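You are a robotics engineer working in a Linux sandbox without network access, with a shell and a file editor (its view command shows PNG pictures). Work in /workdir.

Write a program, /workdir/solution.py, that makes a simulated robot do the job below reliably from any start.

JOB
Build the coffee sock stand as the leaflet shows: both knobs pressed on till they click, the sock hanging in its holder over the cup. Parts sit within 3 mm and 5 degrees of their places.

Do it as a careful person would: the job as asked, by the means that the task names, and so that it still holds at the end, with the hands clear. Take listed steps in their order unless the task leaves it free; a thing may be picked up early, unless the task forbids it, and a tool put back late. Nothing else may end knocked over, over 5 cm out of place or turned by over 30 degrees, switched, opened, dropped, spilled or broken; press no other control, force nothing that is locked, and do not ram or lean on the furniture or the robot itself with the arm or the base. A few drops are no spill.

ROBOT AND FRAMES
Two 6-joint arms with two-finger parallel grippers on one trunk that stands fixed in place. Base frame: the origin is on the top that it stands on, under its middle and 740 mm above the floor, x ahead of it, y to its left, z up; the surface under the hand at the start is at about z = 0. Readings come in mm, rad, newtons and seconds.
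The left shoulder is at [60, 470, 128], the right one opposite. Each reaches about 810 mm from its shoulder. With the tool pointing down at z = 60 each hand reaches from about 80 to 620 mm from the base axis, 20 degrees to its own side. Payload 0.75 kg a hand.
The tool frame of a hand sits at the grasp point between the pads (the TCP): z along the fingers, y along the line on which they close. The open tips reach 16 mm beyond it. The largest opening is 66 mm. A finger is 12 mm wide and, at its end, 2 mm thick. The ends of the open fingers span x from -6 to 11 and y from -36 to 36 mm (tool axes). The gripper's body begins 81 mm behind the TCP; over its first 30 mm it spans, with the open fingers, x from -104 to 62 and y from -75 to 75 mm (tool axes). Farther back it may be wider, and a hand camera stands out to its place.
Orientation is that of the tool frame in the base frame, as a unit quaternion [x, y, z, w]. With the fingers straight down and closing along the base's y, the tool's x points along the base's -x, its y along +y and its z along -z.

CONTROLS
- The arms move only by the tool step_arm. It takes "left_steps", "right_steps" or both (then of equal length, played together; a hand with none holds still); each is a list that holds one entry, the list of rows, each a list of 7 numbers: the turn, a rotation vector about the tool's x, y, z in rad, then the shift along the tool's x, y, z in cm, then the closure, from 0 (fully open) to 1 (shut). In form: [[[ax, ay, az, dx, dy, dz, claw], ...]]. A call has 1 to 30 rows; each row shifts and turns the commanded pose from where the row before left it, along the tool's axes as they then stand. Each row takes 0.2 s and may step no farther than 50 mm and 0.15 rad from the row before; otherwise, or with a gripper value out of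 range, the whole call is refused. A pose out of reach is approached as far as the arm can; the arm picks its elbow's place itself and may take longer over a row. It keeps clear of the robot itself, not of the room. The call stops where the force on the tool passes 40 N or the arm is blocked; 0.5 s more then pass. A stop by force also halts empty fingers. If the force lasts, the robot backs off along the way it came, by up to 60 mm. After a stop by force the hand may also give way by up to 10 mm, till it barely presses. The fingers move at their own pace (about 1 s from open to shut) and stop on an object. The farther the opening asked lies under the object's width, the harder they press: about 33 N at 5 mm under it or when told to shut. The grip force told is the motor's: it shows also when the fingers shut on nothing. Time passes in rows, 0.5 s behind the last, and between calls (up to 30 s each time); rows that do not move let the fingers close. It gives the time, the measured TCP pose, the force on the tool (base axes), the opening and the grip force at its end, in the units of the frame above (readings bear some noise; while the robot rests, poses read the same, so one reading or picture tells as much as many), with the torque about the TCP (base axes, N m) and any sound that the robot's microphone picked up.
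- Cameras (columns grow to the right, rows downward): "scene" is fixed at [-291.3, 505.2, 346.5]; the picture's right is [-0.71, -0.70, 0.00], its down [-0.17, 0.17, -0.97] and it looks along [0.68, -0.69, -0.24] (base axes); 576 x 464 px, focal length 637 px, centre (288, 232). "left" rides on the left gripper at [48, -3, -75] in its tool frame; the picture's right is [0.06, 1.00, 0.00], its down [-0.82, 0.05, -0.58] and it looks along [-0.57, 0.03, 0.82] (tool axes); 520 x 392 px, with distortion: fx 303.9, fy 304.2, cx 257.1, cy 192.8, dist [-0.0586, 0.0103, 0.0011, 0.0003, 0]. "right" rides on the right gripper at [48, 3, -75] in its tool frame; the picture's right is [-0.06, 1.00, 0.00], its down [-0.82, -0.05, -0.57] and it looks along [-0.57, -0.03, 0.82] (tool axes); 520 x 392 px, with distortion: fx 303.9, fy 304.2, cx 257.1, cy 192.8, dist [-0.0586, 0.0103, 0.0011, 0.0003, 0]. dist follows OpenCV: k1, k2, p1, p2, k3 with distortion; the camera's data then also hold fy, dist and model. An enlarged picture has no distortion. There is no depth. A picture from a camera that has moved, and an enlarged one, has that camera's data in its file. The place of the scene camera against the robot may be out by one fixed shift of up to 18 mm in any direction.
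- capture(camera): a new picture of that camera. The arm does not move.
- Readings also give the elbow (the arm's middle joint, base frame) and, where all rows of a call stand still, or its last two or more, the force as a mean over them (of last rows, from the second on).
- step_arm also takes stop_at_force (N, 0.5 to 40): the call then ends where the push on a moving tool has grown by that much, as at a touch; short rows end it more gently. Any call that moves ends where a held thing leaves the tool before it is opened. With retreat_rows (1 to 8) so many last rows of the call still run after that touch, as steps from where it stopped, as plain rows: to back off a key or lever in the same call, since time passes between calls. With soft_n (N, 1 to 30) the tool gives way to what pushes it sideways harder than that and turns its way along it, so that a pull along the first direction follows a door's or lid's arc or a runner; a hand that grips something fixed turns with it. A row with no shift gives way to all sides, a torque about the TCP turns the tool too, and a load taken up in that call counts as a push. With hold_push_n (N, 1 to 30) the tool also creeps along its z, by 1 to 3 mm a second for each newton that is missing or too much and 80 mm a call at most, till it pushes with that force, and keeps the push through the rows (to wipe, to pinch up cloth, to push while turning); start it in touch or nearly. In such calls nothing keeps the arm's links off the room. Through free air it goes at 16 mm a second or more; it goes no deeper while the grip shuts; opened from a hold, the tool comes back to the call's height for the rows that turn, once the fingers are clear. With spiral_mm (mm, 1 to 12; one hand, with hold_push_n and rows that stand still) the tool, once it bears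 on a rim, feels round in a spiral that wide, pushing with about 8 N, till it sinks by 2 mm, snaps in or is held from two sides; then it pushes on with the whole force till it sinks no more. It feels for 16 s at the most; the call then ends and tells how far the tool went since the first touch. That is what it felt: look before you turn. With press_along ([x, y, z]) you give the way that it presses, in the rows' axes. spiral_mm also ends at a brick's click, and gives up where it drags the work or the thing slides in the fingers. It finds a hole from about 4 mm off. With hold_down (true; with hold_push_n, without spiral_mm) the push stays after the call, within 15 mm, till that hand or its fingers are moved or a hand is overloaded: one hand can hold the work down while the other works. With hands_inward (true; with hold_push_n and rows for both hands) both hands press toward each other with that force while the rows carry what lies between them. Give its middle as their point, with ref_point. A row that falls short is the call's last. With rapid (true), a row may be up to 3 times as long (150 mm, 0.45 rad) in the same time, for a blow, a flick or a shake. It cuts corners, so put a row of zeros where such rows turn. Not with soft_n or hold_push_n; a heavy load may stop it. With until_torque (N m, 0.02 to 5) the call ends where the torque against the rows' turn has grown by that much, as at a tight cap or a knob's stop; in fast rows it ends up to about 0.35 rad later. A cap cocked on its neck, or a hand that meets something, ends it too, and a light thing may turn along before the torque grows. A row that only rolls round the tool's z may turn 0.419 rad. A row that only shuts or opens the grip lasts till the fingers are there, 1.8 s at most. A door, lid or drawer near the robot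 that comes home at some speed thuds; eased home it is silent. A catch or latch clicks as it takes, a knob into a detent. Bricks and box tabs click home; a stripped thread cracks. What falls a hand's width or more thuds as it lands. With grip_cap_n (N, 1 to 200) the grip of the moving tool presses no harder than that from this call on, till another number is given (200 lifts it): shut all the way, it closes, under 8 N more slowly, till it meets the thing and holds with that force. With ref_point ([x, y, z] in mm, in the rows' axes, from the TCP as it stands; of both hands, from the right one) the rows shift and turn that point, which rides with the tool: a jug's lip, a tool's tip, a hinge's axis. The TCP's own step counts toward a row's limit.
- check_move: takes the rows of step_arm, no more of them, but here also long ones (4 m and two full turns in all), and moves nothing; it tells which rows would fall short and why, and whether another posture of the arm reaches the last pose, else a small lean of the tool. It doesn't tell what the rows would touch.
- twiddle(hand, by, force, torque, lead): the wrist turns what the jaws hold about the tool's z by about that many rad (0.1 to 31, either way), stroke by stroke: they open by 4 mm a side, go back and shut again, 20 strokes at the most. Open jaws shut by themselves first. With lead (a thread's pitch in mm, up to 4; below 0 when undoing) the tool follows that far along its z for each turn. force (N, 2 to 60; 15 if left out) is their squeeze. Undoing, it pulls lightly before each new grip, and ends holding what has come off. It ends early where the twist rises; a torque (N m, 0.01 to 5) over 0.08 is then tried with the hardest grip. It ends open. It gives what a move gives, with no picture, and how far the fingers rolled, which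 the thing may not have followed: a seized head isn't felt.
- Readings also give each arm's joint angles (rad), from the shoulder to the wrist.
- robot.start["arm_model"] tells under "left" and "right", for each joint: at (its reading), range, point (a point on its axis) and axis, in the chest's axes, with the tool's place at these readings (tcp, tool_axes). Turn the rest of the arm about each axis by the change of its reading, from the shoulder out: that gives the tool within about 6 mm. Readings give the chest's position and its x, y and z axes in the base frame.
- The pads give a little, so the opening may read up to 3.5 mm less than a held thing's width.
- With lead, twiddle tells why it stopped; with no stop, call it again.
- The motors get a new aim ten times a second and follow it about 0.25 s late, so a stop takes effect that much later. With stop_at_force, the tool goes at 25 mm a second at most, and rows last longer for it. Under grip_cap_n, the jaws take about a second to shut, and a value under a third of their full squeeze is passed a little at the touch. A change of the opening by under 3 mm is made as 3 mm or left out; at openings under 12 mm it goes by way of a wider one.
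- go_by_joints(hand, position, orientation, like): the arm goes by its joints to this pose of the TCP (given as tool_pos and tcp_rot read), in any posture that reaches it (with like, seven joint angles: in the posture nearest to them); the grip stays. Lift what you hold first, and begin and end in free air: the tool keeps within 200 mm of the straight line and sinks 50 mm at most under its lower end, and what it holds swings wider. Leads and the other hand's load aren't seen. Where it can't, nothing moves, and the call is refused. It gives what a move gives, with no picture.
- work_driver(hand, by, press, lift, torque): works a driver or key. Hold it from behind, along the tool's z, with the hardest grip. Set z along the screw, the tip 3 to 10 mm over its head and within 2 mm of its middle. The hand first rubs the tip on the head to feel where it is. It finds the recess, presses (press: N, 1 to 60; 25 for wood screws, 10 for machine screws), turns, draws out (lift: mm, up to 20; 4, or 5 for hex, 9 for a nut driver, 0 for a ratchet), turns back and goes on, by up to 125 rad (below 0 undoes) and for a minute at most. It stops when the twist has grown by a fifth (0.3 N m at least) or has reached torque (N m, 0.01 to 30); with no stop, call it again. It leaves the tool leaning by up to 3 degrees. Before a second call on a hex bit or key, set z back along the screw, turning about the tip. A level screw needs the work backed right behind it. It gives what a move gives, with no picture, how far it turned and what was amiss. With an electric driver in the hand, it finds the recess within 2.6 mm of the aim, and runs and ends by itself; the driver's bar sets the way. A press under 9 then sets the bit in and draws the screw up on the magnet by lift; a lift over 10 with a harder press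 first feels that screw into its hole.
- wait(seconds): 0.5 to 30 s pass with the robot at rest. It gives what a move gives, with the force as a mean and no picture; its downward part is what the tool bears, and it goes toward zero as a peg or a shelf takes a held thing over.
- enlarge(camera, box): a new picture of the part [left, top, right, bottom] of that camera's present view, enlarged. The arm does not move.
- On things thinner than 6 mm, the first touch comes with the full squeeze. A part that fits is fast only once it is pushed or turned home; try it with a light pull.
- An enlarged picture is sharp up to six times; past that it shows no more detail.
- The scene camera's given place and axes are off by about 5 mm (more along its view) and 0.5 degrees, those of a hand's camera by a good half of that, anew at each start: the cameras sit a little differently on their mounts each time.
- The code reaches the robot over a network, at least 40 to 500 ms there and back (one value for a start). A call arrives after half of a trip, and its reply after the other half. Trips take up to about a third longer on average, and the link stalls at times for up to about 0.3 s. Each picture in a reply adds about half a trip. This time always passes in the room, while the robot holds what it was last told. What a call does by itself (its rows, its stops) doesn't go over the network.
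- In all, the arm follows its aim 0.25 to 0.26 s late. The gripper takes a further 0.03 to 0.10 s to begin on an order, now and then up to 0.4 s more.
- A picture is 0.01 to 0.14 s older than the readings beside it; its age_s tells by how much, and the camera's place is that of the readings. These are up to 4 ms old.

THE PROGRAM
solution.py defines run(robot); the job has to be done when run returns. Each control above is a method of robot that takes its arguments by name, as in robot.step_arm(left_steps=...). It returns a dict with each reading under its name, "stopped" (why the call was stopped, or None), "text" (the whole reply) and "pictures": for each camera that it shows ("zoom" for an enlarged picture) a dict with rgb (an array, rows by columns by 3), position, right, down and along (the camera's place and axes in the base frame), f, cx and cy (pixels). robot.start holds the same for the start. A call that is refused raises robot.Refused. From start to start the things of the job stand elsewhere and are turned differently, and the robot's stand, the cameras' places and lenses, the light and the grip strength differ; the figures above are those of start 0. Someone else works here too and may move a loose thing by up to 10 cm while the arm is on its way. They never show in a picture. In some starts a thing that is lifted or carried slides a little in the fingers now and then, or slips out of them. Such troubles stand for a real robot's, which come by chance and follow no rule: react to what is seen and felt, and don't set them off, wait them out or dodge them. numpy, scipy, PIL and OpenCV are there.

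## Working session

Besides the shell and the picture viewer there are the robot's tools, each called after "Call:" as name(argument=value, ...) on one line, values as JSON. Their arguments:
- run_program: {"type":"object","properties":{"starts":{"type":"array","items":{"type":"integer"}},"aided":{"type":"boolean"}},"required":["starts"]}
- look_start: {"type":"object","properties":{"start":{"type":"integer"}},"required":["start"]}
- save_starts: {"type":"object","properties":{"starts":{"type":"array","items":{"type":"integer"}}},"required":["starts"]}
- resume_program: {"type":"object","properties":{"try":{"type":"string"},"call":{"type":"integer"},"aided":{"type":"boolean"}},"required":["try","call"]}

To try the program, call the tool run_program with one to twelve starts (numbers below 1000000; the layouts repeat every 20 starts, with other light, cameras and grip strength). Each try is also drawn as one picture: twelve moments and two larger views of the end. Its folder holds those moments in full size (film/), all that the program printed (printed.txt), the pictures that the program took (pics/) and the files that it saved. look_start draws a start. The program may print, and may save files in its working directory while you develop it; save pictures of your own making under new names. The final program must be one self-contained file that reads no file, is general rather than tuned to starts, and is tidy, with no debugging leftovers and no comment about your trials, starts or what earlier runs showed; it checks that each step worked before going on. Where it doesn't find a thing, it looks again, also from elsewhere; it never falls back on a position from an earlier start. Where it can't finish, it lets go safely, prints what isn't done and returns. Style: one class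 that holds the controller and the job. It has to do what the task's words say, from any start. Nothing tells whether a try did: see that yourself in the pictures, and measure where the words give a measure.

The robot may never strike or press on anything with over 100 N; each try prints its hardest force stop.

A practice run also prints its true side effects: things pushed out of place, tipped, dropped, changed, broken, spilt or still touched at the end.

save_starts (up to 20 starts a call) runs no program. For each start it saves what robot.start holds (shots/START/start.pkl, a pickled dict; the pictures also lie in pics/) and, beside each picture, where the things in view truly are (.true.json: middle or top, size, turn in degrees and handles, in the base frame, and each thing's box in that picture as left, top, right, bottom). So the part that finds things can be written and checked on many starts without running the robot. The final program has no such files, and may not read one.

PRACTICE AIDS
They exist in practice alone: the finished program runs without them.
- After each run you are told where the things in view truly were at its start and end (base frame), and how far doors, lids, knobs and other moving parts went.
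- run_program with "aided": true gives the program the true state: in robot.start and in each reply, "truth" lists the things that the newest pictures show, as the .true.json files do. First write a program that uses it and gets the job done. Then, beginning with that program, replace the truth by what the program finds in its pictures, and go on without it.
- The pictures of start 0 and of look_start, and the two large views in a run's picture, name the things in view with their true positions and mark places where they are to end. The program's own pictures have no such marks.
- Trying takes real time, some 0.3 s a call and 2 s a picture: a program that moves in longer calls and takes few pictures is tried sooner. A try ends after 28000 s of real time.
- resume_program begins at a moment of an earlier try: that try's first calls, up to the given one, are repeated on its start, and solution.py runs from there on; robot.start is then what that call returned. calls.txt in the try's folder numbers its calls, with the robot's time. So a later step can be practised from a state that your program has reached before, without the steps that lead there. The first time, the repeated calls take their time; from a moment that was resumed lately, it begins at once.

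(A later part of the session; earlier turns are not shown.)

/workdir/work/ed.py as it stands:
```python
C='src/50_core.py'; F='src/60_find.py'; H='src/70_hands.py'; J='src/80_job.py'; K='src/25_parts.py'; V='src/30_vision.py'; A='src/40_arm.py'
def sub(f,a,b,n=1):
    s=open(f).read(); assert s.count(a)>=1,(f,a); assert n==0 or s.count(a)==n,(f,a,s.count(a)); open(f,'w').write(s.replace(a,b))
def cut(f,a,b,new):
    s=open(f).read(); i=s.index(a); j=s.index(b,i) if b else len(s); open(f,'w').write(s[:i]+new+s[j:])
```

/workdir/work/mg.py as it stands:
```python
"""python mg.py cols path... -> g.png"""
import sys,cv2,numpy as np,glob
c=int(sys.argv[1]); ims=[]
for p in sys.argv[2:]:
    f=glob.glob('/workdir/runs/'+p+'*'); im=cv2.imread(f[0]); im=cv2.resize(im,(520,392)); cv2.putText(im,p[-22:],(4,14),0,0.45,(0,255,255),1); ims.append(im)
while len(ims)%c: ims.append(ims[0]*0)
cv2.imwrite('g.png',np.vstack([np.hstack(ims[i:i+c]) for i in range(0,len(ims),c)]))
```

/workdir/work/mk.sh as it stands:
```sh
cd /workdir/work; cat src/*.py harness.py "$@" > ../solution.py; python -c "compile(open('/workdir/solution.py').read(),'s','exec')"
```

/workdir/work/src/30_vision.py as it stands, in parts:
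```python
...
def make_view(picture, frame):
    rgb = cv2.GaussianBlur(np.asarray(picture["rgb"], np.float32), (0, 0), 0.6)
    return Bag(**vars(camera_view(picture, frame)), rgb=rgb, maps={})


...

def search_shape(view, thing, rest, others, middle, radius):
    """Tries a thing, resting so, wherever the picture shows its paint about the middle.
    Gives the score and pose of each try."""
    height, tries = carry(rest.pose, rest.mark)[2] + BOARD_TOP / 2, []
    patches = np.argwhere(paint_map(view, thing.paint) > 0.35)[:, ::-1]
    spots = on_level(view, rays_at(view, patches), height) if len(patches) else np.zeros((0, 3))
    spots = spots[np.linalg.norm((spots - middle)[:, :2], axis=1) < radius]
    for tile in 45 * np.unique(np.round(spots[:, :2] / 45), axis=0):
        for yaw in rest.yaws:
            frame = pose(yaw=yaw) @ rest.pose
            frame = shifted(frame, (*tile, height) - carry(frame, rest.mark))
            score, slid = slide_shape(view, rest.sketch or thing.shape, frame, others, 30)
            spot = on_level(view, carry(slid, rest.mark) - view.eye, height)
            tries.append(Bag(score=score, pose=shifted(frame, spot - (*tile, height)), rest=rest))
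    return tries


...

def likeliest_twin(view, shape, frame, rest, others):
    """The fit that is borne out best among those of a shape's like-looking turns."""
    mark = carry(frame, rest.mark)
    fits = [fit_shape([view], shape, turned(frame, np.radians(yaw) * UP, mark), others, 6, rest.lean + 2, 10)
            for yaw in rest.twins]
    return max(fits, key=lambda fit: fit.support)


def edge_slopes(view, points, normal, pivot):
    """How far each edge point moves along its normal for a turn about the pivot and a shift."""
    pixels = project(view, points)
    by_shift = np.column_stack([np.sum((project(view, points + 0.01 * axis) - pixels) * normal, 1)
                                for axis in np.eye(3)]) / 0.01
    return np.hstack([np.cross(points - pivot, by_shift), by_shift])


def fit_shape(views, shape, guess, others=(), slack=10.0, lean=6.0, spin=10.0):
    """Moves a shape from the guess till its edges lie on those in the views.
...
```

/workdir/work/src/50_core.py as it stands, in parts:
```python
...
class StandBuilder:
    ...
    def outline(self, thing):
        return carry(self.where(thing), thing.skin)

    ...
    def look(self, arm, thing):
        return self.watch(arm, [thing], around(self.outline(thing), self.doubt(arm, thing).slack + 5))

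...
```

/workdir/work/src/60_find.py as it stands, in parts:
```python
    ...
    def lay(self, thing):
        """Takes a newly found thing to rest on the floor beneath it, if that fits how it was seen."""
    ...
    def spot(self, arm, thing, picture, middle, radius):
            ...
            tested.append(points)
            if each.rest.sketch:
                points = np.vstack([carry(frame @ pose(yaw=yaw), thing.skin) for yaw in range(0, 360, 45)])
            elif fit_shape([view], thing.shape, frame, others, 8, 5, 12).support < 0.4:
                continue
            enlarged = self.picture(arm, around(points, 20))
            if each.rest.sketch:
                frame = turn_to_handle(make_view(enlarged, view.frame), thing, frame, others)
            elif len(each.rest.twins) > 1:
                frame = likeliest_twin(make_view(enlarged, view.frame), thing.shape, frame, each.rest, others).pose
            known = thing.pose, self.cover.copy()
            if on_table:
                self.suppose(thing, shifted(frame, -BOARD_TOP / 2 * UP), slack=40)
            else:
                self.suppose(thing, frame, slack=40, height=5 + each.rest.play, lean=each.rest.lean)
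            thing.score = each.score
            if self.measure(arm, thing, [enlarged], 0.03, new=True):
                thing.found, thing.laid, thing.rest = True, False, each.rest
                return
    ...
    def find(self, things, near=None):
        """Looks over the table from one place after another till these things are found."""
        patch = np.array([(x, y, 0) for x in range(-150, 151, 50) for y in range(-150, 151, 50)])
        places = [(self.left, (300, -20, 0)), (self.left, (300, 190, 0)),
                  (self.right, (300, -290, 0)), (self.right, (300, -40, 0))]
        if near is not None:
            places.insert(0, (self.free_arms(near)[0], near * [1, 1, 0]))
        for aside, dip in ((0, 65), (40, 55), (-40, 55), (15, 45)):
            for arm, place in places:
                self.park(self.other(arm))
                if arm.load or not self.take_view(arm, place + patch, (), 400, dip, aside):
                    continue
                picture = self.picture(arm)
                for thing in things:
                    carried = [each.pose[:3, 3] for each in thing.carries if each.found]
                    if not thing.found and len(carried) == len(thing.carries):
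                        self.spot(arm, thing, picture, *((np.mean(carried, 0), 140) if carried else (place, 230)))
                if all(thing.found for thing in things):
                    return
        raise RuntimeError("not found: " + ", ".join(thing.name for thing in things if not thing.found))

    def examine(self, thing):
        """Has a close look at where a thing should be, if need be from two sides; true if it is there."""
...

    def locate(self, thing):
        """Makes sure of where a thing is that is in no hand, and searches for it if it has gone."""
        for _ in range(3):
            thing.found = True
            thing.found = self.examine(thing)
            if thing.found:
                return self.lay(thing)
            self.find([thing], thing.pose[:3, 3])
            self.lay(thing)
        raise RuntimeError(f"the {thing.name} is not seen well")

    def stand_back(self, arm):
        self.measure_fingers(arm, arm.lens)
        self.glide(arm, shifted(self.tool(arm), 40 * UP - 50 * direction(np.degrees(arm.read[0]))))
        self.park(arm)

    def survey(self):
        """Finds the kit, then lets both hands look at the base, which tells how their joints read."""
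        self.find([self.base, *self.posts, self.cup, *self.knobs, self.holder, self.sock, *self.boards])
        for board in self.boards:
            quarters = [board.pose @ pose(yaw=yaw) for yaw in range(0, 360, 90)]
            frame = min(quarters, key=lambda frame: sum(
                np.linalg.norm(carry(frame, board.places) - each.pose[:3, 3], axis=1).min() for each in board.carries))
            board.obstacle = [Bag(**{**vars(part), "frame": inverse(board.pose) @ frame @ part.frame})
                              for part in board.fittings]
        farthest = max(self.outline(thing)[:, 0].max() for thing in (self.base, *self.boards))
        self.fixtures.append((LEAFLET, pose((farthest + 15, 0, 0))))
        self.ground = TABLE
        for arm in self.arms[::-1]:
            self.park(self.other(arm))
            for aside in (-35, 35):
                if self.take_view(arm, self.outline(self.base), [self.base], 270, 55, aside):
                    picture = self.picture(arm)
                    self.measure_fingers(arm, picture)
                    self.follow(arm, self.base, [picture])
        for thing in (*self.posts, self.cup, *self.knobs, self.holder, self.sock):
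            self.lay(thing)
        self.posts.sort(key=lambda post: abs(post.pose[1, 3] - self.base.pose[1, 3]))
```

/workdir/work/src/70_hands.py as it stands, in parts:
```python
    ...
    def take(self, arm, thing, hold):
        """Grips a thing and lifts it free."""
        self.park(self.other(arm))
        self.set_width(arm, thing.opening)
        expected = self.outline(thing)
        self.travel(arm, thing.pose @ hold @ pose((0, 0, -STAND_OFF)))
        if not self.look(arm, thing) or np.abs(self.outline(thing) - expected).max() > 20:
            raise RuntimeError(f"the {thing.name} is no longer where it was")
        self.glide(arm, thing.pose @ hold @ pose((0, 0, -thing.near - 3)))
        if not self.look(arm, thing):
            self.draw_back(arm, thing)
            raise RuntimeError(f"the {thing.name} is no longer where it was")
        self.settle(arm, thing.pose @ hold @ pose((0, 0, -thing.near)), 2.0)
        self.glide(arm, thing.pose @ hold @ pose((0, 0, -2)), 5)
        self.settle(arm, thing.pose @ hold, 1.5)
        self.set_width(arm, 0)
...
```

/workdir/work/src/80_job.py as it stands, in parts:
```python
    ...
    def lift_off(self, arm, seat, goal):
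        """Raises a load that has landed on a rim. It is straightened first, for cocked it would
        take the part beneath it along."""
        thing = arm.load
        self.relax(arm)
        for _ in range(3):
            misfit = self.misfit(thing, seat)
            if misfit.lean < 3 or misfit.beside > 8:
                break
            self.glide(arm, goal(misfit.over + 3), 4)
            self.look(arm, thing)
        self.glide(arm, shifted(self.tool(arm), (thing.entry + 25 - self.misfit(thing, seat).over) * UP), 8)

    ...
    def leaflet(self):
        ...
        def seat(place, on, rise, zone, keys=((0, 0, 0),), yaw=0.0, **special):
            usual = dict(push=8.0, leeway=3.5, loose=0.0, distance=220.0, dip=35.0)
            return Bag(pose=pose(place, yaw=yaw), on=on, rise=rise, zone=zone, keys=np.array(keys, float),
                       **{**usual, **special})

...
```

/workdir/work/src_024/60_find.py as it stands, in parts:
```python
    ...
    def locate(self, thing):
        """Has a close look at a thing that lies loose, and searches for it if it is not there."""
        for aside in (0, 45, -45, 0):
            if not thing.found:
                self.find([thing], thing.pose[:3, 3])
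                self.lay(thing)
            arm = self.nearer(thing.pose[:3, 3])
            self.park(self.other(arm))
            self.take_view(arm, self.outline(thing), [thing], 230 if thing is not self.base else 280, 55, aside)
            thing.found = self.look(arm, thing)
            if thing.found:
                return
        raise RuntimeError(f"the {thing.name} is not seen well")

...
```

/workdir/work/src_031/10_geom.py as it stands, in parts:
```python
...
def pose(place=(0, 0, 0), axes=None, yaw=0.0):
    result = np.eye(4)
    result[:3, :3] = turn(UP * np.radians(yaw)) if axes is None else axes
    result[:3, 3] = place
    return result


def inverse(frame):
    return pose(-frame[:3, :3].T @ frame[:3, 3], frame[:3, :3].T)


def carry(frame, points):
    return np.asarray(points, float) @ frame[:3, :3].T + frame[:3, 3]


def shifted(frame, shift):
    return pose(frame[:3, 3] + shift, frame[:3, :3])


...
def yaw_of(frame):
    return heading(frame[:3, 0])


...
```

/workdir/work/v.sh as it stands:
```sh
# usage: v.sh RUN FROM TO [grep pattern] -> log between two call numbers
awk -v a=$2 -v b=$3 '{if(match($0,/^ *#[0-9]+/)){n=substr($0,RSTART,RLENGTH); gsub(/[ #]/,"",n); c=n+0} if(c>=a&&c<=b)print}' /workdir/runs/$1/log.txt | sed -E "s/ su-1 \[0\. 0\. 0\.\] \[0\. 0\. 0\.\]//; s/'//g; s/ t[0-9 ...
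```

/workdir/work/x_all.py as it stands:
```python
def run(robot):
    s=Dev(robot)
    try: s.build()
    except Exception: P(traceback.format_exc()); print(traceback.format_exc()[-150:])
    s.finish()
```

```bash
cd /workdir/work; python ev.py 031
```

```text
start110 DONE   cup 1.3/+0/t0 sock 0.9/+3/t0 | sv 6 b:50+31+4 p1:144 p2:63 cup:48 h:64 k1:13+77 k2:76 s:65 end:25
start113 DONE   cup 2.5/+0/t0 sock 2.0/-1/t0 | sv 6 b:59+29+4 p1:60 p2:23+126 cup:55 h:66 k1:87 k2:75 s:70 end:24
start114 DONE   cup 2.1/+1/t0 sock 2.1/+1/t0 | sv 6 b:45+13+39+26+4 p1:63 p2:55 cup:57+78 h:87+14 k1:70 k2:77 s:47 end:24
start116 DONE   cup 0.9/+1/t0 sock 1.5/+0/t0 | sv 6 b:32+35+4 p1:57 p2:68 cup:52 h:97 k1:95 k2:72 s:52 end:25
start117 NOT    cup 1.0/-1/t0 sock 268.1/-48/t0 | sv 6 b:32+31+4 p1:61 p2:60 cup:55+22 h:155+8
start118 DONE   cup 2.1/+2/t1 sock 0.3/+1/t0 | sv 6 b:61+26+31+4 p1:68 p2:62 cup:63 h:68 k1:66 k2:69 s:51 end:27
start119 DONE   cup 1.7/+0/t0 sock 3.0/+0/t0 | sv 6 b:41+28+15+42+5 p1:69 p2:91 cup:52 h:58+14 k1:76 k2:92 s:53 end:25
start125 DONE   cup 0.5/-1/t0 sock 2.0/+0/t0 | sv 6 b:32+33+4 p1:57 p2:51 cup:49+74 h:64 k1:70 k2:121 s:55 end:25
start126 DONE   cup 1.5/-1/t0 sock 2.0/+2/t0 | sv 6 b:33+24+23+25+34+4 p1:119 p2:87 cup:59 h:189 k1:87 k2:83 s:49 end:24
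start129 NOT    cup 0.9/+2/t0 sock 249.0/-32/t0 | sv 6 b:32+33+27+4 p1:141 p2:57 cup:48+16 h:137+40+11
start130 DONE   cup 1.6/+0/t0 sock 1.1/+1/t0 | sv 6 b:51+33+4 p1:51 p2:56 cup:49 h:59 k1:72 k2:120 s:57 end:25
start131 DONE   cup 2.7/+0/t0 sock 1.9/+1/t0 | sv 6 b:36+30+4 p1:73 p2:58 cup:50+101 h:63+14 k1:70 k2:80 s:70 end:24
```

```bash
cd /workdir/work; W=170 sh v.sh 033_start129 628 700 "cup|TROUBLE" | head -50
```

```text
#632 L cup ok s0.63 n166 sl7 su2 [0.3 0.8 -2.2] [0. -1. 1.3] -> (236.6 -75.0 30.5) y-39.4 t0.5 T(249 -85 59 -40 0)
MISFIT cup {beside: 0.7, over: 0.2, lean: 0.5, spin: 8.0} [-0.7 0.3 0.2]
MISFIT cup {beside: 0.7, over: 0.2, lean: 0.5, spin: 8.0} [-0.7 0.3 0.2]
PLAN cup right cost 5.5 az 100 dip 48 [0.9 -1.2 1.8 1. 0.7 -1.6] az 93 dip 48 [0.9 -1.3 1.9 1. 0.6 -1.5] 1.9s
#638 R cup ok s0.60 n155 sl7 su2 [-0. 0.2 -1.5] [-1.3 2.3 -0. ] -> (236.4 -74.8 30.8) y-39.7 t0.4 T(249 -85 59 -40 0)
#640 R cup FAIL s0.46 n96 sl5 -> (236.4 -74.8 30.8) y-39.7 t0.4 T(249 -85 59 -40 0)
#640 R cup FAIL s0.48 n100 sl7 -> (236.4 -74.8 30.8) y-39.7 t0.4 T(249 -85 59 -40 0)
#640 R cup FAIL s0.50 n103 sl20 -> (236.4 -74.8 30.8) y-39.7 t0.4 T(249 -85 59 -40 0)
#640 R cup FAIL s0.49 n102 sl20 -> (236.4 -74.8 30.8) y-39.7 t0.4 T(249 -85 59 -40 0)
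TROUBLE the cup is no longer where it was install>install>pick_up>take
#649 R cup ok s0.60 n292 sl8 su1 [-0.5 -0.2 -1.1] [-0. -0.7 -0.2] -> (236.4 -74.9 30.7) y-40.1 t0.4 T(248 -85 59 -41 0)
MISFIT cup {beside: 1.0, over: 0.5, lean: 0.4, spin: 7.3} [-0.9 0.4 0.5]
#652 R cup ok s0.57 n175 sl6 su0 [0. -0.1 -0.7] [-0.4 0.4 -0.9] -> (236.3 -74.9 30.7) y-40.7 t0.4 T(248 -85 59 -41 0)
#657 L cup ok s0.65 n170 sl5 su1 [0.3 0. 0.8] [-0.2 -0. 0.4] -> (236.2 -74.9 30.9) y-40.5 t0.5 T(248 -85 59 -41 0)
MISFIT cup {beside: 1.0, over: 0.7, lean: 0.5, spin: 6.9} [-1. 0.3 0.7]
MISFIT cup {beside: 1.0, over: 0.7, lean: 0.5, spin: 6.9} [-1. 0.3 0.7]
PLAN cup right cost 4.8 az 99 dip 48 [0.9 -1.2 1.8 1. 0.7 -1.6] az 93 dip 48 [0.9 -1.3 1.9 1. 0.6 -1.5] 1.8s
#663 R cup ok s0.60 n154 sl7 su1 [-0.1 0. -1.4] [-0.8 1.6 0.1] -> (236.1 -74.9 31.0) y-40.6 t0.4 T(248 -85 59 -41 0)
#665 R cup FAIL s0.49 n99 sl5 -> (236.1 -74.9 31.0) y-40.6 t0.4 T(248 -85 59 -41 0)
#665 R cup FAIL s0.51 n104 sl7 -> (236.1 -74.9 31.0) y-40.6 t0.4 T(248 -85 59 -41 0)
#665 R cup FAIL s0.50 n101 sl20 -> (236.1 -74.9 31.0) y-40.6 t0.4 T(248 -85 59 -41 0)
#665 R cup FAIL s0.50 n102 sl20 -> (236.1 -74.9 31.0) y-40.6 t0.4 T(248 -85 59 -41 0)
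TROUBLE the cup is no longer where it was install>install>pick_up>take
#674 R cup ok s0.59 n283 sl8 su5 [1.5 1.2 -0.6] [-0.3 -0.7 0.1] -> (236.1 -74.8 30.9) y-41.0 t0.6 T(249 -86 59 -42 3)
MISFIT cup {beside: 1.2, over: 0.7, lean: 0.6, spin: 6.3} [-1.1 0.4 0.7]
#677 R cup ok s0.56 n170 sl9 su1 [1.8 1. -0.2] [0. 0.4 0.5] -> (236.2 -74.9 30.9) y-41.2 t1.4 T(249 -86 59 -42 3)
#682 L cup ok s0.60 n159 sl5 su3 [1. 1.3 0.3] [-0.1 -0.4 0.8] -> (236.4 -75.4 31.5) y-41.1 t2.2 T(249 -86 59 -42 3)
MISFIT cup {beside: 0.8, over: 1.4, lean: 2.2, spin: 6.3} [-0.8 -0.1 1.4]
MISFIT cup {beside: 0.8, over: 1.4, lean: 2.2, spin: 6.3} [-0.8 -0.1 1.4]
PLAN cup right cost 4.3 az 100 dip 46 [0.8 -1.2 1.9 1. 0.7 -1.6] az 93 dip 48 [0.9 -1.3 1.9 1. 0.6 -1.5] 1.8s
#688 R cup ok s0.62 n157 sl7 su1 [0.3 0.2 -1.2] [-1.1 2. -0. ] -> (236.2 -75.2 31.7) y-41.3 t2.3 T(249 -86 59 -42 3)
#690 R cup ok s0.56 n117 sl5 su12 [-1.2 0.4 -0.7] [2.7 -0.1 1.8] -> (236.3 -75.3 31.8) y-41.2 t2.0 T(250 -81 59 -40 3)
```

```bash
cd /workdir/work; python mg.py 2 033_start129/m638_r_cup 033_start129/m640_r_cup
```

```text
(no output)
```

View /workdir/work/g.png

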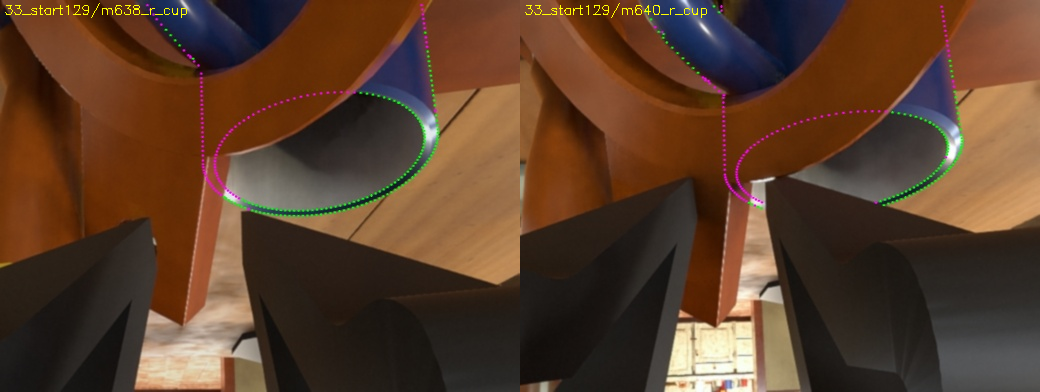

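```bash
cd /workdir/work; python - <<'E'
from ed import *
sub(J,"push=8.0, leeway=3.5,","push=8.0, leeway=4.5,")
sub(F,"""        for _ in range(3):
            thing.found = True
            thing.found = self.examine(thing)
            if thing.found:
                return self.lay(thing)
            self.find""","""        thing.found = True
        for _ in range(3):
            if self.examine(thing):
                return self.lay(thing)
            thing.found = False
            self.find""")
E
cat fake.py | head -120; cat x_e2.py; sh mk.sh x_all.py; time OMP_NUM_THREADS=1 python fake.py 9 drop:knob:25:1 | tail -5
```

```text
"""offline stand-in: python fake.py LAYOUT [event ...]  (runs /workdir/solution.py in /tmp/fk<LAYOUT>)"""
import os,sys,pickle,json,glob,numpy as np,cv2
n=int(sys.argv[1]); EV=sys.argv[2:]
os.makedirs(f'/tmp/fk{n}',exist_ok=True); os.chdir(f'/tmp/fk{n}'); os.system('rm -f *')
G={'__name__':'sol'}; exec(compile(open('/workdir/solution.py').read(),'/workdir/solution.py','exec'),G)
from types import SimpleNamespace as Bag
g=Bag(**G)
exec(open('/workdir/work/dev.py').read().split('def truth_poses')[1].join(['def truth_poses','']),dict(G,json=json),L:={})
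def truth():
    th={}
    for cam in ['scene','left','right']:
        for t in json.load(open(f'/workdir/shots/{n%20}/pics/000_{cam}.true.json'))['things']: th[(t['name'],tuple(t.get('centre',[0])))]=t
    return list(th.values())
def col(p):
    r,b,lo,hi=g.TINTS[p][:4]; m=(lo+hi)/2; gg=m-(r+b)/3
    return np.exp([gg+r,gg,gg+b])-12
COL=np.array([col(p) for p in range(17)]); COL[0]=(95,62,38); COL[g.GREY]=(38,33,30); COL[g.LINING]=(70,60,50)
class Robot:
    class Refused(Exception): pass
    def __init__(s):
        s.start=pickle.load(open(f'/workdir/shots/{n%20}/start.pkl','rb')); s.start['truth']=truth(); T=L['truth_poses'](s.start['truth'])
        s.rng=np.random.default_rng(n); s.t=0; s.calls=0; s.heard=None
        mk=lambda name,f: Bag(name=name,kind=g.KINDS[name],shape=g.KINDS[name].shape,pose=f,arm=None)
        s.things=[mk('base',T['base']),*[mk('post',p) for p in T['posts']],*[mk('knob',p) for p in T['knobs']],mk('cup',T['cup']),mk('holder',T['holder']),mk('sock',T['sock'])]
        s.fixed=[(g.POST_BOARD+g.SOCKETS,T['pboard']),(g.SOCK_BOARD+g.RAILS+g.CAN,T['sboard'])]
        s.arms={h:g.make_arm(s.start,h) for h in g.HANDS}
        for h,a in s.arms.items():
            a.read=a.zero+a.sense*np.array(s.start[h+'_joint angles'])[g.JOINTS]; a.off=s.rng.normal(0,0.7*g.OFFSET); a.width=66.; a.cmd=g.chain(a,a.read).tool; a.lens=s.start['pictures'][h]; a.load=None
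            a.mount=g.inverse(g.pose(s.start[h+'_tool_pos'],g.Rotation.from_quat(s.start[h+'_tcp_rot']).as_matrix()))@g.camera_pose(a.lens); a.side=np.zeros(6)
        s.start['pictures']={h:{**a.lens,'rgb':s.render(a,a.lens)['rgb']} for h,a in s.arms.items()}
    def tool(s,a): return g.chain(a,a.read+a.off).tool
    def render(s,a,lens):
        v=g.camera_view(lens,s.tool(a)@a.mount); W,H=v.size; px=np.stack(np.meshgrid(np.arange(W),np.arange(H)),-1).astype(float)
        rays=g.rays_at(v,px).reshape(H,W,3); D=np.full((H,W),np.inf); Pn=np.zeros((H,W),int)
        for shape,f in s.fixed+[(t.shape,t.pose) for t in s.things]+[(g.fingers(b.width)+(g.PALM if b is not a else []),s.tool(b)) for b in s.arms.values()]:
            for part in shape:
                if not hasattr(part,'sk'): part.sk=g.skin([part],8)
                q=g.project(v,g.carry(f,part.sk)); lo=np.clip(q.min(0)-8,0,v.size).astype(int); hi=np.clip(q.max(0)+8,0,v.size).astype(int)
                if (hi<=lo).any(): continue
                sl=(slice(lo[1],hi[1]),slice(lo[0],hi[0])); d,p=g.cast([([part],f)],v.eye,rays[sl].reshape(-1,3)); d=d.reshape(D[sl].shape); m=d<D[sl]
                D[sl][m]=d[m]; Pn[sl][m]=p.reshape(m.shape)[m]
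        return {**lens,'rgb':(cv2.GaussianBlur(COL[Pn],(0,0),0.7)+s.rng.normal(0,1.5,(H,W,3))).clip(0,255).astype('uint8')}
    def reply(s,stopped=None,**k):
        s.calls+=1; r=dict(time_s=s.t,stopped=stopped,text='',**k)
        if s.heard: r['heard'],s.heard=s.heard,None
        for h,a in s.arms.items():
            q=np.zeros(7); q[g.JOINTS]=(a.read-a.zero)*a.sense
            r.update({h+'_joint angles':q,h+'_gripper_width':a.width,h+'_contact_force':[0,0,0],h+'_wrist_torque':[0,0,0],h+'_gripper_force':0})
        return r
    def check_move(s,**k): return s.reply()
    def capture(s,camera): a=s.arms[camera]; return s.reply(pictures={camera:s.render(a,a.lens)})
    def enlarge(s,camera,box):
        a=s.arms[camera]; k=520/(box[2]-box[0]); l=a.lens
        return s.reply(pictures={'zoom':s.render(a,dict(rgb=l['rgb'],f=l['f']*k,cx=(l['cx']-box[0])*k,cy=(l['cy']-box[1])*k))})
    def event(s,a):
        for e in list(EV):
            kind,name,*arg=e.split(':')
            for t in [t for t in s.things if t.name==name]:
                if kind=='move' and not a.load and np.linalg.norm((s.tool(a)-t.pose)[:3,3])<float(arg[2]):
                    t.pose=g.shifted(t.pose,(float(arg[0]),float(arg[1]),0)); EV.remove(e); print('EVENT',e,s.calls); return
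                if kind in('drop','slide') and a.load is t and t.pose[2,3]>t.z0+float(arg[0]):
                    EV.remove(e); print('EVENT',e,s.calls)
                    if kind=='slide': t.held=g.pose((0,0,4))@g.pose(axes=g.turn([0,np.radians(float(arg[1])),0]))@t.held; return
                    r=t.kind.rests[int(arg[1])]; p=t.pose[:3,3]*[1,1,0]; on=min(g.distances(sh[:1],f,p[None]+[0,0,5])[0] for sh,f in s.fixed)<0
                    t.pose=g.pose(p+[0,0,10*on],yaw=s.rng.uniform(0,360))@r.pose; a.load=None; a.width=0; return 'the held thing left the tool'
    def step_arm(s,**k):
        (h,rows),=[(key[:-6],v[0]) for key,v in k.items() if key.endswith('_steps')]; a=s.arms[h]; assert len(rows)<=30
        for r in rows:
            assert np.linalg.norm(r[:3])<=0.15 and np.linalg.norm(r[3:6])<=5,r
            a.cmd=a.cmd@g.pose(np.array(r[3:6])*10,g.turn(r[:3])); aim=g.arm_angles(a,a.cmd); old=a.read; a.read=np.clip(a.read,aim-g.FRICTION,aim+g.FRICTION); s.t+=0.2; free=a.read
            want=66*(1-r[6]); T=s.tool(a)
            if a.load and want>a.width:
                t,a.load=a.load,None; t.pose=g.upright(t.pose) if g.tilt_of(t.pose)<20 else t.pose
                if t.name=='base': t.pose[2,3]=0
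            if not a.load and want<1 and a.width>1:
                for t in s.things:
                    d=[np.linalg.norm(g.carry(t.pose@hh.pose,(2.5,0,10))-g.carry(T,(2.5,0,10))) for hh in t.kind.grasps]
                    if min(d)<7: a.load=t; t.held=g.inverse(T)@t.pose; t.z0=t.pose[2,3]; a.width=t.kind.width-0.5; break
            if not a.load:
                a.width=want
                for t in s.things:
                    tip=g.carry(g.inverse(t.pose),g.carry(T,(0,0,16)))
                    if t.name=='knob' and want<15 and np.hypot(*tip[:2])<6 and 0<tip[2]<25:
                        if t.pose[2,3]>218 and np.abs(aim-old).max()>0.03: t.pose[2,3]=217; s.heard='snap'
                        a.read=old
            else:
                t=a.load; new=T@t.held; b=s.things[0].pose; loc=g.carry(g.inverse(b),new[:3,3]); over=abs(loc[0])<100 and abs(loc[1])<30
                floor={'post':30,'cup':30,'holder':205,'knob':220.5,'sock':217}.get(t.name,-9) if over else -9
                if new[2,3]<floor and new[2,3]<t.pose[2,3]:
                    a.read=old
                else: t.pose=new
            if (why:=s.event(a)): a.cmd=g.chain(a,a.read).tool; return s.reply(why)
        return s.reply()
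R=Robot(); G['run'](R); b=R.things[0].pose
print('calls',R.calls,'time',round(R.t),'base',b[:3,3].round(),round(g.yaw_of(b)))
for t in R.things[1:]: o=g.inverse(b)@t.pose; print(' ',t.name,o[:3,3].round(1),round(g.yaw_of(o)),round(g.tilt_of(o),1),end=';')
# experiment: mis-aim one end of the holder in the first rounds
_insert=StandBuilder.insert
ROUND=[0]
def insert(self,arm,seat,goal,zone):
    k=ROUND[0]; ROUND[0]+=1
    if k<5:
        end=(1,-1,1,-1,1)[k]; ang=(1.8,1.8,-1.8,-1.8,2.2)[k]
        pivot=carry(self.place(seat),(end*75,0,0)); P('ROUND',k)
        g=lambda h: turned(goal(h),np.radians(ang)*UP,pivot)
        r=_insert(self,arm,seat,g,zone); P('RESULT',r); return False
    return _insert(self,arm,seat,goal,zone)
StandBuilder.insert=insert
_install=StandBuilder.install
def install(self,thing,seat):
    if thing.name=='knob': raise KeyError('end')
    _install(self,thing,seat)
StandBuilder.install=install
Mishap: the knob is no longer where it was
Mishap: the knob is no longer where it was
Not done: sock, knob, knob not in place.
calls 409 time 402 base [234. -72.   0.] -161
  post [75.1  0.1 31. ] 15 0.0;  post [-74.4   0.1  31. ] 1 0.0;  knob [-184.2 -165.    23. ] -49 90.0;  knob [-172.3 -281.2   10.2] -94 0.0;  cup [-0.  -0.9 30.2] 115 0.0;  holder [  0.3   0.1 207. ] 180 0.0;  sock [-110.7  224.3  110. ] 81 0.0;
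real	1m37.526s
user	1m34.176s
sys	0m3.253s
```

```bash
cd /tmp/fk9; grep -nE "knob|TROUBLE|SAVED" log.txt | sed -n '/SAVED 5/,$p' | cut -c1-170 | head -50
```

```text
325:=== SAVED 5 call 279
327:#282 L knob ok s1.00 n107 sl7 su0 [-0.2 -0.1 -0. ] [-0.3  0.2  0.1] -> (354.6 144.0 9.9) y0.0 t0.0 T(354 144 24 -4 0)
328:MISFIT knob {'beside': 198.1, 'over': -207.7, 'lean': 0.0, 'spin': 0.0} [  50.1  191.7 -207.7]
329:MISFIT knob {'beside': 198.1, 'over': -207.7, 'lean': 0.0, 'spin': 0.0} [  50.1  191.7 -207.7]
330:PLAN knob left cost 4.5 az 60 dip 60 [-1.  -0.8  1.3  0.5  1.4 -2.2] az -71 dip 60 [-1.1 -1.   0.9 -0.1  1.2  0.1] 0.6s
333:#286 L knob ok s1.00 n108 sl7 su0 [ 0.3 -0.1 -0. ] [-0.1  0.5  0.1] -> (354.5 144.0 10.0) y-0.1 t0.0 T(354 144 24 -4 0)
335:#288 L knob ok s1.00 n108 sl5 su0 [ 0.2 -0.1  0. ] [-0.   0.3 -0.1] -> (354.5 144.0 10.0) y-0.1 t0.0 T(354 144 24 -4 0)
342:TROUBLE the left arm was stopped: the held thing left the tool install>pick_up>take>glide>steer>send>send
349:=== SAVED 5 call 301
352:#305 L knob FAIL s0.72 n86 sl18 su59 [ -5.2 -17.8   1.9] [-8.3 17.2 18.7] -> (354.4 144.1 10.0) y-0.1 t0.0 T(354 144 24 -4 0)
353:#305 L knob FAIL s0.97 n114 sl19 su37 [19.5 -8.3  9.1] [-3.1 14.1  3.4] -> (354.4 144.1 10.0) y-0.1 t0.0 T(354 144 24 -4 0)
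354:#305 L knob FAIL s0.94 n110 sl26 su36 [ 19.6  -5.  -13.3] [-2.4 13.3  1.9] -> (354.4 144.1 10.0) y-0.1 t0.0 T(354 144 24 -4 0)
355:#305 L knob ok s0.94 n109 sl26 su10 [18.9 -7.3  0.2] [-1.8 12.7  0.6] -> (353.5 154.1 9.4) y-5.4 t14.9 T(354 144 24 -4 0)
356:MISFIT knob {'beside': 207.8, 'over': -208.3, 'lean': 14.9, 'spin': 0.0} [  49.   201.9 -208.3]
357:MISFIT knob {'beside': 207.8, 'over': -208.3, 'lean': 14.9, 'spin': 0.0} [  49.   201.9 -208.3]
358:PLAN knob left cost 4.4 az -176 dip 72 [-0.7 -0.8  1.3 -0.2  1.3  2. ] az -71 dip 60 [-1.1 -1.   0.9 -0.1  1.2  0.1] 1.1s
361:#309 L knob FAIL s0.66 n75 sl15 su262 [ 11.8 -40.3 -12.7] [9.  6.5 9.2] -> (353.5 154.1 9.4) y-5.4 t14.9 T(354 144 24 -4 0)
362:#309 L knob FAIL s0.66 n76 sl15 su244 [ 11.8 -40.2 -12.6] [9.1 6.5 9.3] -> (353.5 154.1 9.4) y-5.4 t14.9 T(354 144 24 -4 0)
363:#309 L knob FAIL s0.65 n74 sl22 su-1 [0. 0. 0.] [0. 0. 0.] -> (353.5 154.1 9.4) y-5.4 t14.9 T(354 144 24 -4 0)
364:#309 L knob FAIL s0.67 n77 sl24 su-1 [0. 0. 0.] [0. 0. 0.] -> (353.5 154.1 9.4) y-5.4 t14.9 T(354 144 24 -4 0)
365:TROUBLE the knob is no longer where it was install>pick_up>take
369:=== SAVED 5 call 313
372:#317 L knob ok s0.99 n113 sl15 su1 [5.1 0.  2.3] [-1.3  2.7  2.6] -> (353.2 154.9 10.1) y-2.7 t16.9 T(354 144 24 -4 0)
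373:MISFIT knob {'beside': 208.6, 'over': -207.5, 'lean': 16.9, 'spin': 0.0} [  48.7  202.8 -207.5]
374:MISFIT knob {'beside': 208.6, 'over': -207.5, 'lean': 16.9, 'spin': 0.0} [  48.7  202.8 -207.5]
375:PLAN knob left cost 4.3 az -178 dip 73 [-0.7 -0.8  1.3 -0.2  1.3  1.9] az -71 dip 60 [-1.1 -1.   0.9 -0.1  1.2  0.1] 1.0s
378:#321 L knob FAIL s0.63 n68 sl12 su329 [ 16.4 -48.5 -18.5] [10.1  5.7  9.9] -> (353.2 154.9 10.1) y-2.7 t16.9 T(354 144 24 -4 0)
379:#321 L knob FAIL s0.52 n51 sl12 su-1 [0. 0. 0.] [0. 0. 0.] -> (353.2 154.9 10.1) y-2.7 t16.9 T(354 144 24 -4 0)
380:#321 L knob FAIL s0.64 n73 sl21 su-1 [0. 0. 0.] [0. 0. 0.] -> (353.2 154.9 10.1) y-2.7 t16.9 T(354 144 24 -4 0)
381:#321 L knob FAIL s0.66 n76 sl22 su-1 [0. 0. 0.] [0. 0. 0.] -> (353.2 154.9 10.1) y-2.7 t16.9 T(354 144 24 -4 0)
382:TROUBLE the knob is no longer where it was install>pick_up>take
386:=== SAVED 5 call 325
389:#329 L knob ok s0.99 n114 sl12 su0 [2.5 0.3 1.6] [-1.   1.9  2.1] -> (353.0 155.3 10.5) y-2.4 t17.4 T(354 144 24 -4 0)
390:MISFIT knob {'beside': 208.9, 'over': -207.1, 'lean': 17.4, 'spin': 0.0} [  48.5  203.2 -207.1]
391:MISFIT knob {'beside': 208.9, 'over': -207.1, 'lean': 17.4, 'spin': 0.0} [  48.5  203.2 -207.1]
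392:PLAN knob left cost 4.3 az -180 dip 73 [-0.7 -0.8  1.3 -0.2  1.3  1.9] az -71 dip 60 [-1.1 -1.   0.9 -0.1  1.2  0.1] 0.9s
395:#333 L knob FAIL s0.62 n68 sl11 su355 [ 16.1 -48.4 -19.5] [10.2  5.2  9.4] -> (353.0 155.3 10.5) y-2.4 t17.4 T(354 144 24 -4 0)
396:#333 L knob FAIL s0.59 n65 sl11 su-1 [0. 0. 0.] [0. 0. 0.] -> (353.0 155.3 10.5) y-2.4 t17.4 T(354 144 24 -4 0)
397:#333 L knob FAIL s0.59 n65 sl21 su-1 [0. 0. 0.] [0. 0. 0.] -> (353.0 155.3 10.5) y-2.4 t17.4 T(354 144 24 -4 0)
398:#333 L knob FAIL s0.64 n73 sl22 su-1 [0. 0. 0.] [0. 0. 0.] -> (353.0 155.3 10.5) y-2.4 t17.4 T(354 144 24 -4 0)
399:TROUBLE the knob is no longer where it was install>pick_up>take
403:=== SAVED 5 call 337
406:#341 L knob ok s0.99 n114 sl11 su0 [1.9 0.2 1.4] [-0.9  1.6  1.9] -> (352.9 155.6 10.8) y-2.2 t17.8 T(354 144 24 -4 0)
407:MISFIT knob {'beside': 209.1, 'over': -206.9, 'lean': 17.8, 'spin': 0.0} [  48.3  203.4 -206.9]
408:MISFIT knob {'beside': 209.1, 'over': -206.9, 'lean': 17.8, 'spin': 0.0} [  48.3  203.4 -206.9]
409:PLAN knob left cost 4.3 az 179 dip 73 [-0.7 -0.8  1.3 -0.2  1.4  1.9] az -71 dip 60 [-1.1 -1.   0.9 -0.1  1.2  0.1] 1.2s
412:#345 L knob FAIL s0.57 n63 sl10 su-1 [0. 0. 0.] [0. 0. 0.] -> (352.9 155.6 10.8) y-2.2 t17.8 T(354 144 24 -4 0)
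413:#345 L knob FAIL s0.54 n63 sl10 su-1 [0. 0. 0.] [0. 0. 0.] -> (352.9 155.6 10.8) y-2.2 t17.8 T(354 144 24 -4 0)
414:#345 L knob FAIL s0.65 n73 sl21 su-1 [0. 0. 0.] [0. 0. 0.] -> (352.9 155.6 10.8) y-2.2 t17.8 T(354 144 24 -4 0)
415:#345 L knob FAIL s0.64 n74 sl21 su-1 [0. 0. 0.] [0. 0. 0.] -> (352.9 155.6 10.8) y-2.2 t17.8 T(354 144 24 -4 0)
```

```bash
cd /workdir/runs; for f in $(grep -l -E "left the tool|slipped out" */log.txt); do n=$(grep -n -E "left the tool|slipped out" $f | grep -E "TROUBLE|Trouble" | cut -d: -f1); for k in $n; do echo "$(dirname $f) $(head -$k $f | grep -c '^PLAN') $(head -$k $f | grep PLAN | tail -1 | cut -c1-22) | $(head -$k $f | grep -E '^  #' | tail -1 | cut -c1-60) | $(sed -n ${k}p $f | sed 's/.*tool//' | cut -c1-80)"; done; done; ls | wc -l
```

```text
024_start22 11 PLAN sock right cost 0 |   #507 t741 r 17 glide [ 414.7 -253.1  201.2] lag [0 0 0 0 0 | ; the commanded pose is now the measured one ['install', 'take', 'glide', 'steer
026_start103 1 PLAN base right cost 0 |   #60 t82 r 20 glide [290.1 -84.6  58.2] lag [0 0 0 0 0 0] F |  set_base>glide>steer>send>send
026_start104 1 PLAN base right cost 0 |   #62 t103 r 33 glide [244.4 -22.6  54.7] lag [0 0 0 0 0 0]  |  set_base>glide>steer>send>send
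027_start113 3 PLAN post left cost 0. |   #158 t217 l 7 glide [288.9 335.1 242. ] lag [0 0 0 0 0 0]  |  install>pick_up>take>glide>steer>send>send
027_start117 2 PLAN post left cost 0. |   #93 t119 l 7 glide [392.7 158.5 237.9] lag [0 0 0 0 0 0] F |  install>pick_up>take>glide>steer>send>send
027_start117 2 PLAN post left cost 0. |   #97 t125 l 14 travel [299.7 -20.8 245.9] lag [0 0 0 0 0 0] |  install>bring>seat_load>travel>steer>send>send
027_start126 6 PLAN knob left cost 4. |   #421 t527 r 5 glide [309.4 -49.8 275.7] lag [0 0 0 0 0 0]  |  install>press_home>glide>steer>send>send
031_start113 3 PLAN post left cost 0. |   #174 t246 l 7 glide [288.1 335.4 240.1] lag [0 0 0 0 0 0]  |  install>pick_up>take>glide>steer>send>send
031_start118 1 PLAN base right cost 0 |   #86 t138 r 29 glide [191.3  10.4  56.1] lag [0 0 0 0 0 0]  |  set_base>glide>steer>send>send
033_start129 0  |   #547 t763 r 20 travel [ 288.5 -349.6   66.8] lag [-3 14 11 | TROUBLE the holder has slipped out of the fingers install>install>put_back>set_d
95
```

```bash
cd /workdir/runs; for x in "024_start22 507" "026_start103 60" "026_start104 62" "027_start113 158" "027_start117 97" "031_start113 174" "031_start118 86"; do set -- $x; echo "== $1"; grep -E "^  #" $1/log.txt | grep -B6 -E "^  #$2 " | cut -c1-110 | sed 's/lag \[[^]]*\]//' | tail -6; done
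```

```text
== 024_start22
  #502 t732 r 3 settle [ 407.7 -256.4  147.1]  F [0 1 4] w 35.6   
  #503 t733 r 5 glide [ 413.7 -252.4  127.9]  F [-5 -3  0] w 35.6   
  #504 t734 r 3 settle [ 417.1 -252.1  128.8]  F [-5 -2 -1] w 35.6   
  #505 t737 r 7 set_width [ 417.5 -252.8  128.8]  F [-5 -3  0] w 13.0   
  #506 t738 r 3 relax [ 417.  -252.1  128.6]  F [-1  0  0] w 13.0   
  #507 t741 r 17 glide [ 414.7 -253.1  201.2]  F [1 0 2] w 0.0   STOP stopped in row 10 (righ
== 026_start103
  #53 t71 r 2 settle [375.1 -98.2  46.8]  F [1 0 6] w 27.8   
  #54 t74 r 7 set_width [375.  -97.7  46.7]  F [ 3  4 11] w 8.1   
  #55 t75 r 3 relax [375.  -97.7  46.7]  F [-4 -5  7] w 8.1   
  #56 t76 r 2 glide [373.9 -98.9  47.8]  F [-3 -4 -6] w 8.1   
  #58 t78 r 9 glide [289.6 -96.3  47.4]  F [ 8  7 -2] w 7.0   
  #60 t82 r 20 glide [290.1 -84.6  58.2]  F [2 3 2] w 0.0   STOP stopped in row 10 (right han
== 026_start104
  #56 t90 r 4 glide [231.4 -53.3  50. ]  F [1 1 3] w 27.9   
  #57 t91 r 2 settle [230.8 -54.7  47.3]  F [0 3 8] w 28.1   
  #58 t94 r 7 set_width [230.5 -54.8  46.4]  F [-1  0 14] w 8.0   
  #59 t95 r 3 relax [230.8 -54.9  46.4]  F [-2 -1  8] w 8.0   
  #60 t96 r 2 glide [230.9 -55.7  46.9]  F [-1 -2 -7] w 8.0   
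  #62 t103 r 33 glide [244.4 -22.6  54.7]  F [-1 -1 -1] w 0.0   STOP stopped in row 26 (right
== 027_start113
  #153 t208 l 4 settle [278.5 342.  218.5]  F [-1  0  4] w 49.7   
  #154 t210 l 5 glide [287.3 333.8 204.9]  F [-2  1  3] w 49.7   
  #155 t211 l 2 settle [288.8 334.8 202.1]  F [0 2 5] w 49.7   
  #156 t213 l 7 set_width [288.8 334.9 202.1]  F [-2  2  3] w 25.5   
  #157 t215 l 3 relax [288.8 334.9 202.1]  F [0 1 4] w 25.5   
  #158 t217 l 7 glide [288.9 335.1 242. ]  F [-2  0 -2] w 10.9   STOP stopped in row 7 (left 
== 027_start117
  #91 t116 l 7 set_width [393.1 159.6 202.7]  F [1 1 2] w 25.9   
  #92 t117 l 3 relax [393.1 159.5 202.7]  F [0 2 1] w 25.9   
  #93 t119 l 7 glide [392.7 158.5 237.9]  F [-1  2 -2] w 10.7   STOP stopped in row 7 (left h
  #94 t120 l 3 relax [392.7 158.5 237.9]  F [-1  2 -3] w 10.7   
  #95 t121 r 3 relax [ 223.3 -311.3  327.5]  F [1 1 4] w 65.9   
  #97 t125 l 14 travel [299.7 -20.8 245.9]  F [ 3 -5  4] w 0.0   STOP stopped in row 13 (left
== 031_start113
  #169 t237 l 5 settle [278.3 341.9 219.8]  F [-1  0  3] w 49.7   
  #170 t239 l 5 glide [286.3 334.4 203.8]  F [0 0 4] w 49.7   
  #171 t240 l 2 settle [287.6 333.9 201.6]  F [-2  1  4] w 49.7   
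  #172 t242 l 7 set_width [287.9 333.8 201.2]  F [0 2 4] w 25.7   
  #173 t244 l 3 relax [287.9 333.8 201.2]  F [-1  2  4] w 25.7   
  #174 t246 l 7 glide [288.1 335.4 240.1]  F [0 0 0] w 10.7   STOP stopped in row 6 (left han
== 031_start118
  #80 t125 r 4 glide [201.5 -22.9  49.5]  F [-1  2  3] w 28.0   
  #81 t126 r 2 settle [200.5 -22.3  47.6]  F [1 2 7] w 28.2   
  #82 t129 r 7 set_width [199.6 -22.   47.7]  F [-1 -2 13] w 8.0   
  #83 t130 r 3 relax [199.6 -22.   47.7]  F [-1 -3  7] w 8.0   
  #84 t131 r 2 glide [199.8 -22.5  50.5]  F [-2 -6 -8] w 8.0   
  #86 t138 r 29 glide [191.3  10.4  56.1]  F [1 5 1] w 0.0   STOP stopped in row 24 (right ha
```

```bash
cd /workdir/work; python - <<'E'
from ed import *
cut(V,"def likeliest_twin","def edge_slopes",'''def likeliest_rest(view, shape, found, rests, others):
    """The pose and rest that are borne out best among those that look much like the one found."""
    mark, yaw, fits = carry(found.pose, found.rest.mark), yaw_of(found.pose @ inverse(found.rest.pose)), []
    for rest in rests:
        for spin in rest.twins:
            fit = fit_shape([view], shape, resting(rest, mark, yaw + spin), others, 6, rest.lean + 2, 10)
            fits.append((fit.support, fit.pose, rest))
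    return max(fits, key=lambda each: each[0])[1:]


''')
sub(V,'''def search_shape(view''','''def resting(rest, mark, yaw):
    """The pose of a thing that rests so, with its mark at this point."""
    frame = pose(yaw=yaw) @ rest.pose
    return shifted(frame, mark - carry(frame, rest.mark))


def search_shape(view''')
sub(V,'''            frame = pose(yaw=yaw) @ rest.pose
            frame = shifted(frame, (*tile, height) - carry(frame, rest.mark))
''','''            frame = resting(rest, (*tile, height), yaw)
''')
sub(F,'''            elif len(each.rest.twins) > 1:
                frame = likeliest_twin(make_view(enlarged, view.frame), thing.shape, frame, each.rest, others).pose
''','''            elif len(rests) > 1:
                frame, each.rest = likeliest_rest(make_view(enlarged, view.frame), thing.shape, each, rests, others)
''')
sub(F,'''                if all(thing.found for thing in things):
                    return
        raise RuntimeError("not found: " + ", ".join(thing.name for thing in things if not thing.found))
''','''                if all(thing.found for thing in things):
                    return True
        return False
''')
sub(F,'''till these things are found."""''','''till these things are found; true if they are."""''')
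cut(F,"    def locate","    def stand_back",'''    def locate(self, thing):
        """Makes sure of where a thing is that is in no hand, and searches for it if it has gone."""
        for _ in range(3):
            spotted = thing.found or self.find([thing], thing.pose[:3, 3])
            thing.found = True
            self.lay(thing)
            if self.examine(thing):
                return self.lay(thing)
            if not spotted:
                break
            thing.found = False
        raise RuntimeError(f"the {thing.name} is not found")

''')
sub(F,'''        self.find([self.base, *self.posts, self.cup, *self.knobs, self.holder, self.sock, *self.boards])
''','''        if not self.find([self.base, *self.posts, self.cup, *self.knobs, self.holder, self.sock, *self.boards]):
            raise RuntimeError("not found: " + ", ".join(thing.name for thing in self.things if not thing.found))
''')
sub(H,'''        if not self.look(arm, thing) or np.abs(self.outline(thing) - expected).max() > 20:
''','''        thing.found = self.look(arm, thing)
        if not thing.found or np.abs(self.outline(thing) - expected).max() > 20:
''')
E
grep -n "laid" src/*.py; cat ed.py
```

```text
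src/60_find.py:22:        if not thing.laid and not np.isnan(level):
src/60_find.py:26:            thing.laid = self.update(slopes, np.array(miss), np.diag(np.square([*np.radians([rest.lean] * 2), rest.play])))
src/60_find.py:60:                thing.found, thing.laid, thing.rest = True, False, each.rest
C='src/50_core.py'; F='src/60_find.py'; H='src/70_hands.py'; J='src/80_job.py'; K='src/25_parts.py'; V='src/30_vision.py'; A='src/40_arm.py'
def sub(f,a,b,n=1):
    s=open(f).read(); assert s.count(a)>=1,(f,a); assert n==0 or s.count(a)==n,(f,a,s.count(a)); open(f,'w').write(s.replace(a,b))
def cut(f,a,b,new):
    s=open(f).read(); i=s.index(a); j=s.index(b,i) if b else len(s); open(f,'w').write(s[:i]+new+s[j:])
```

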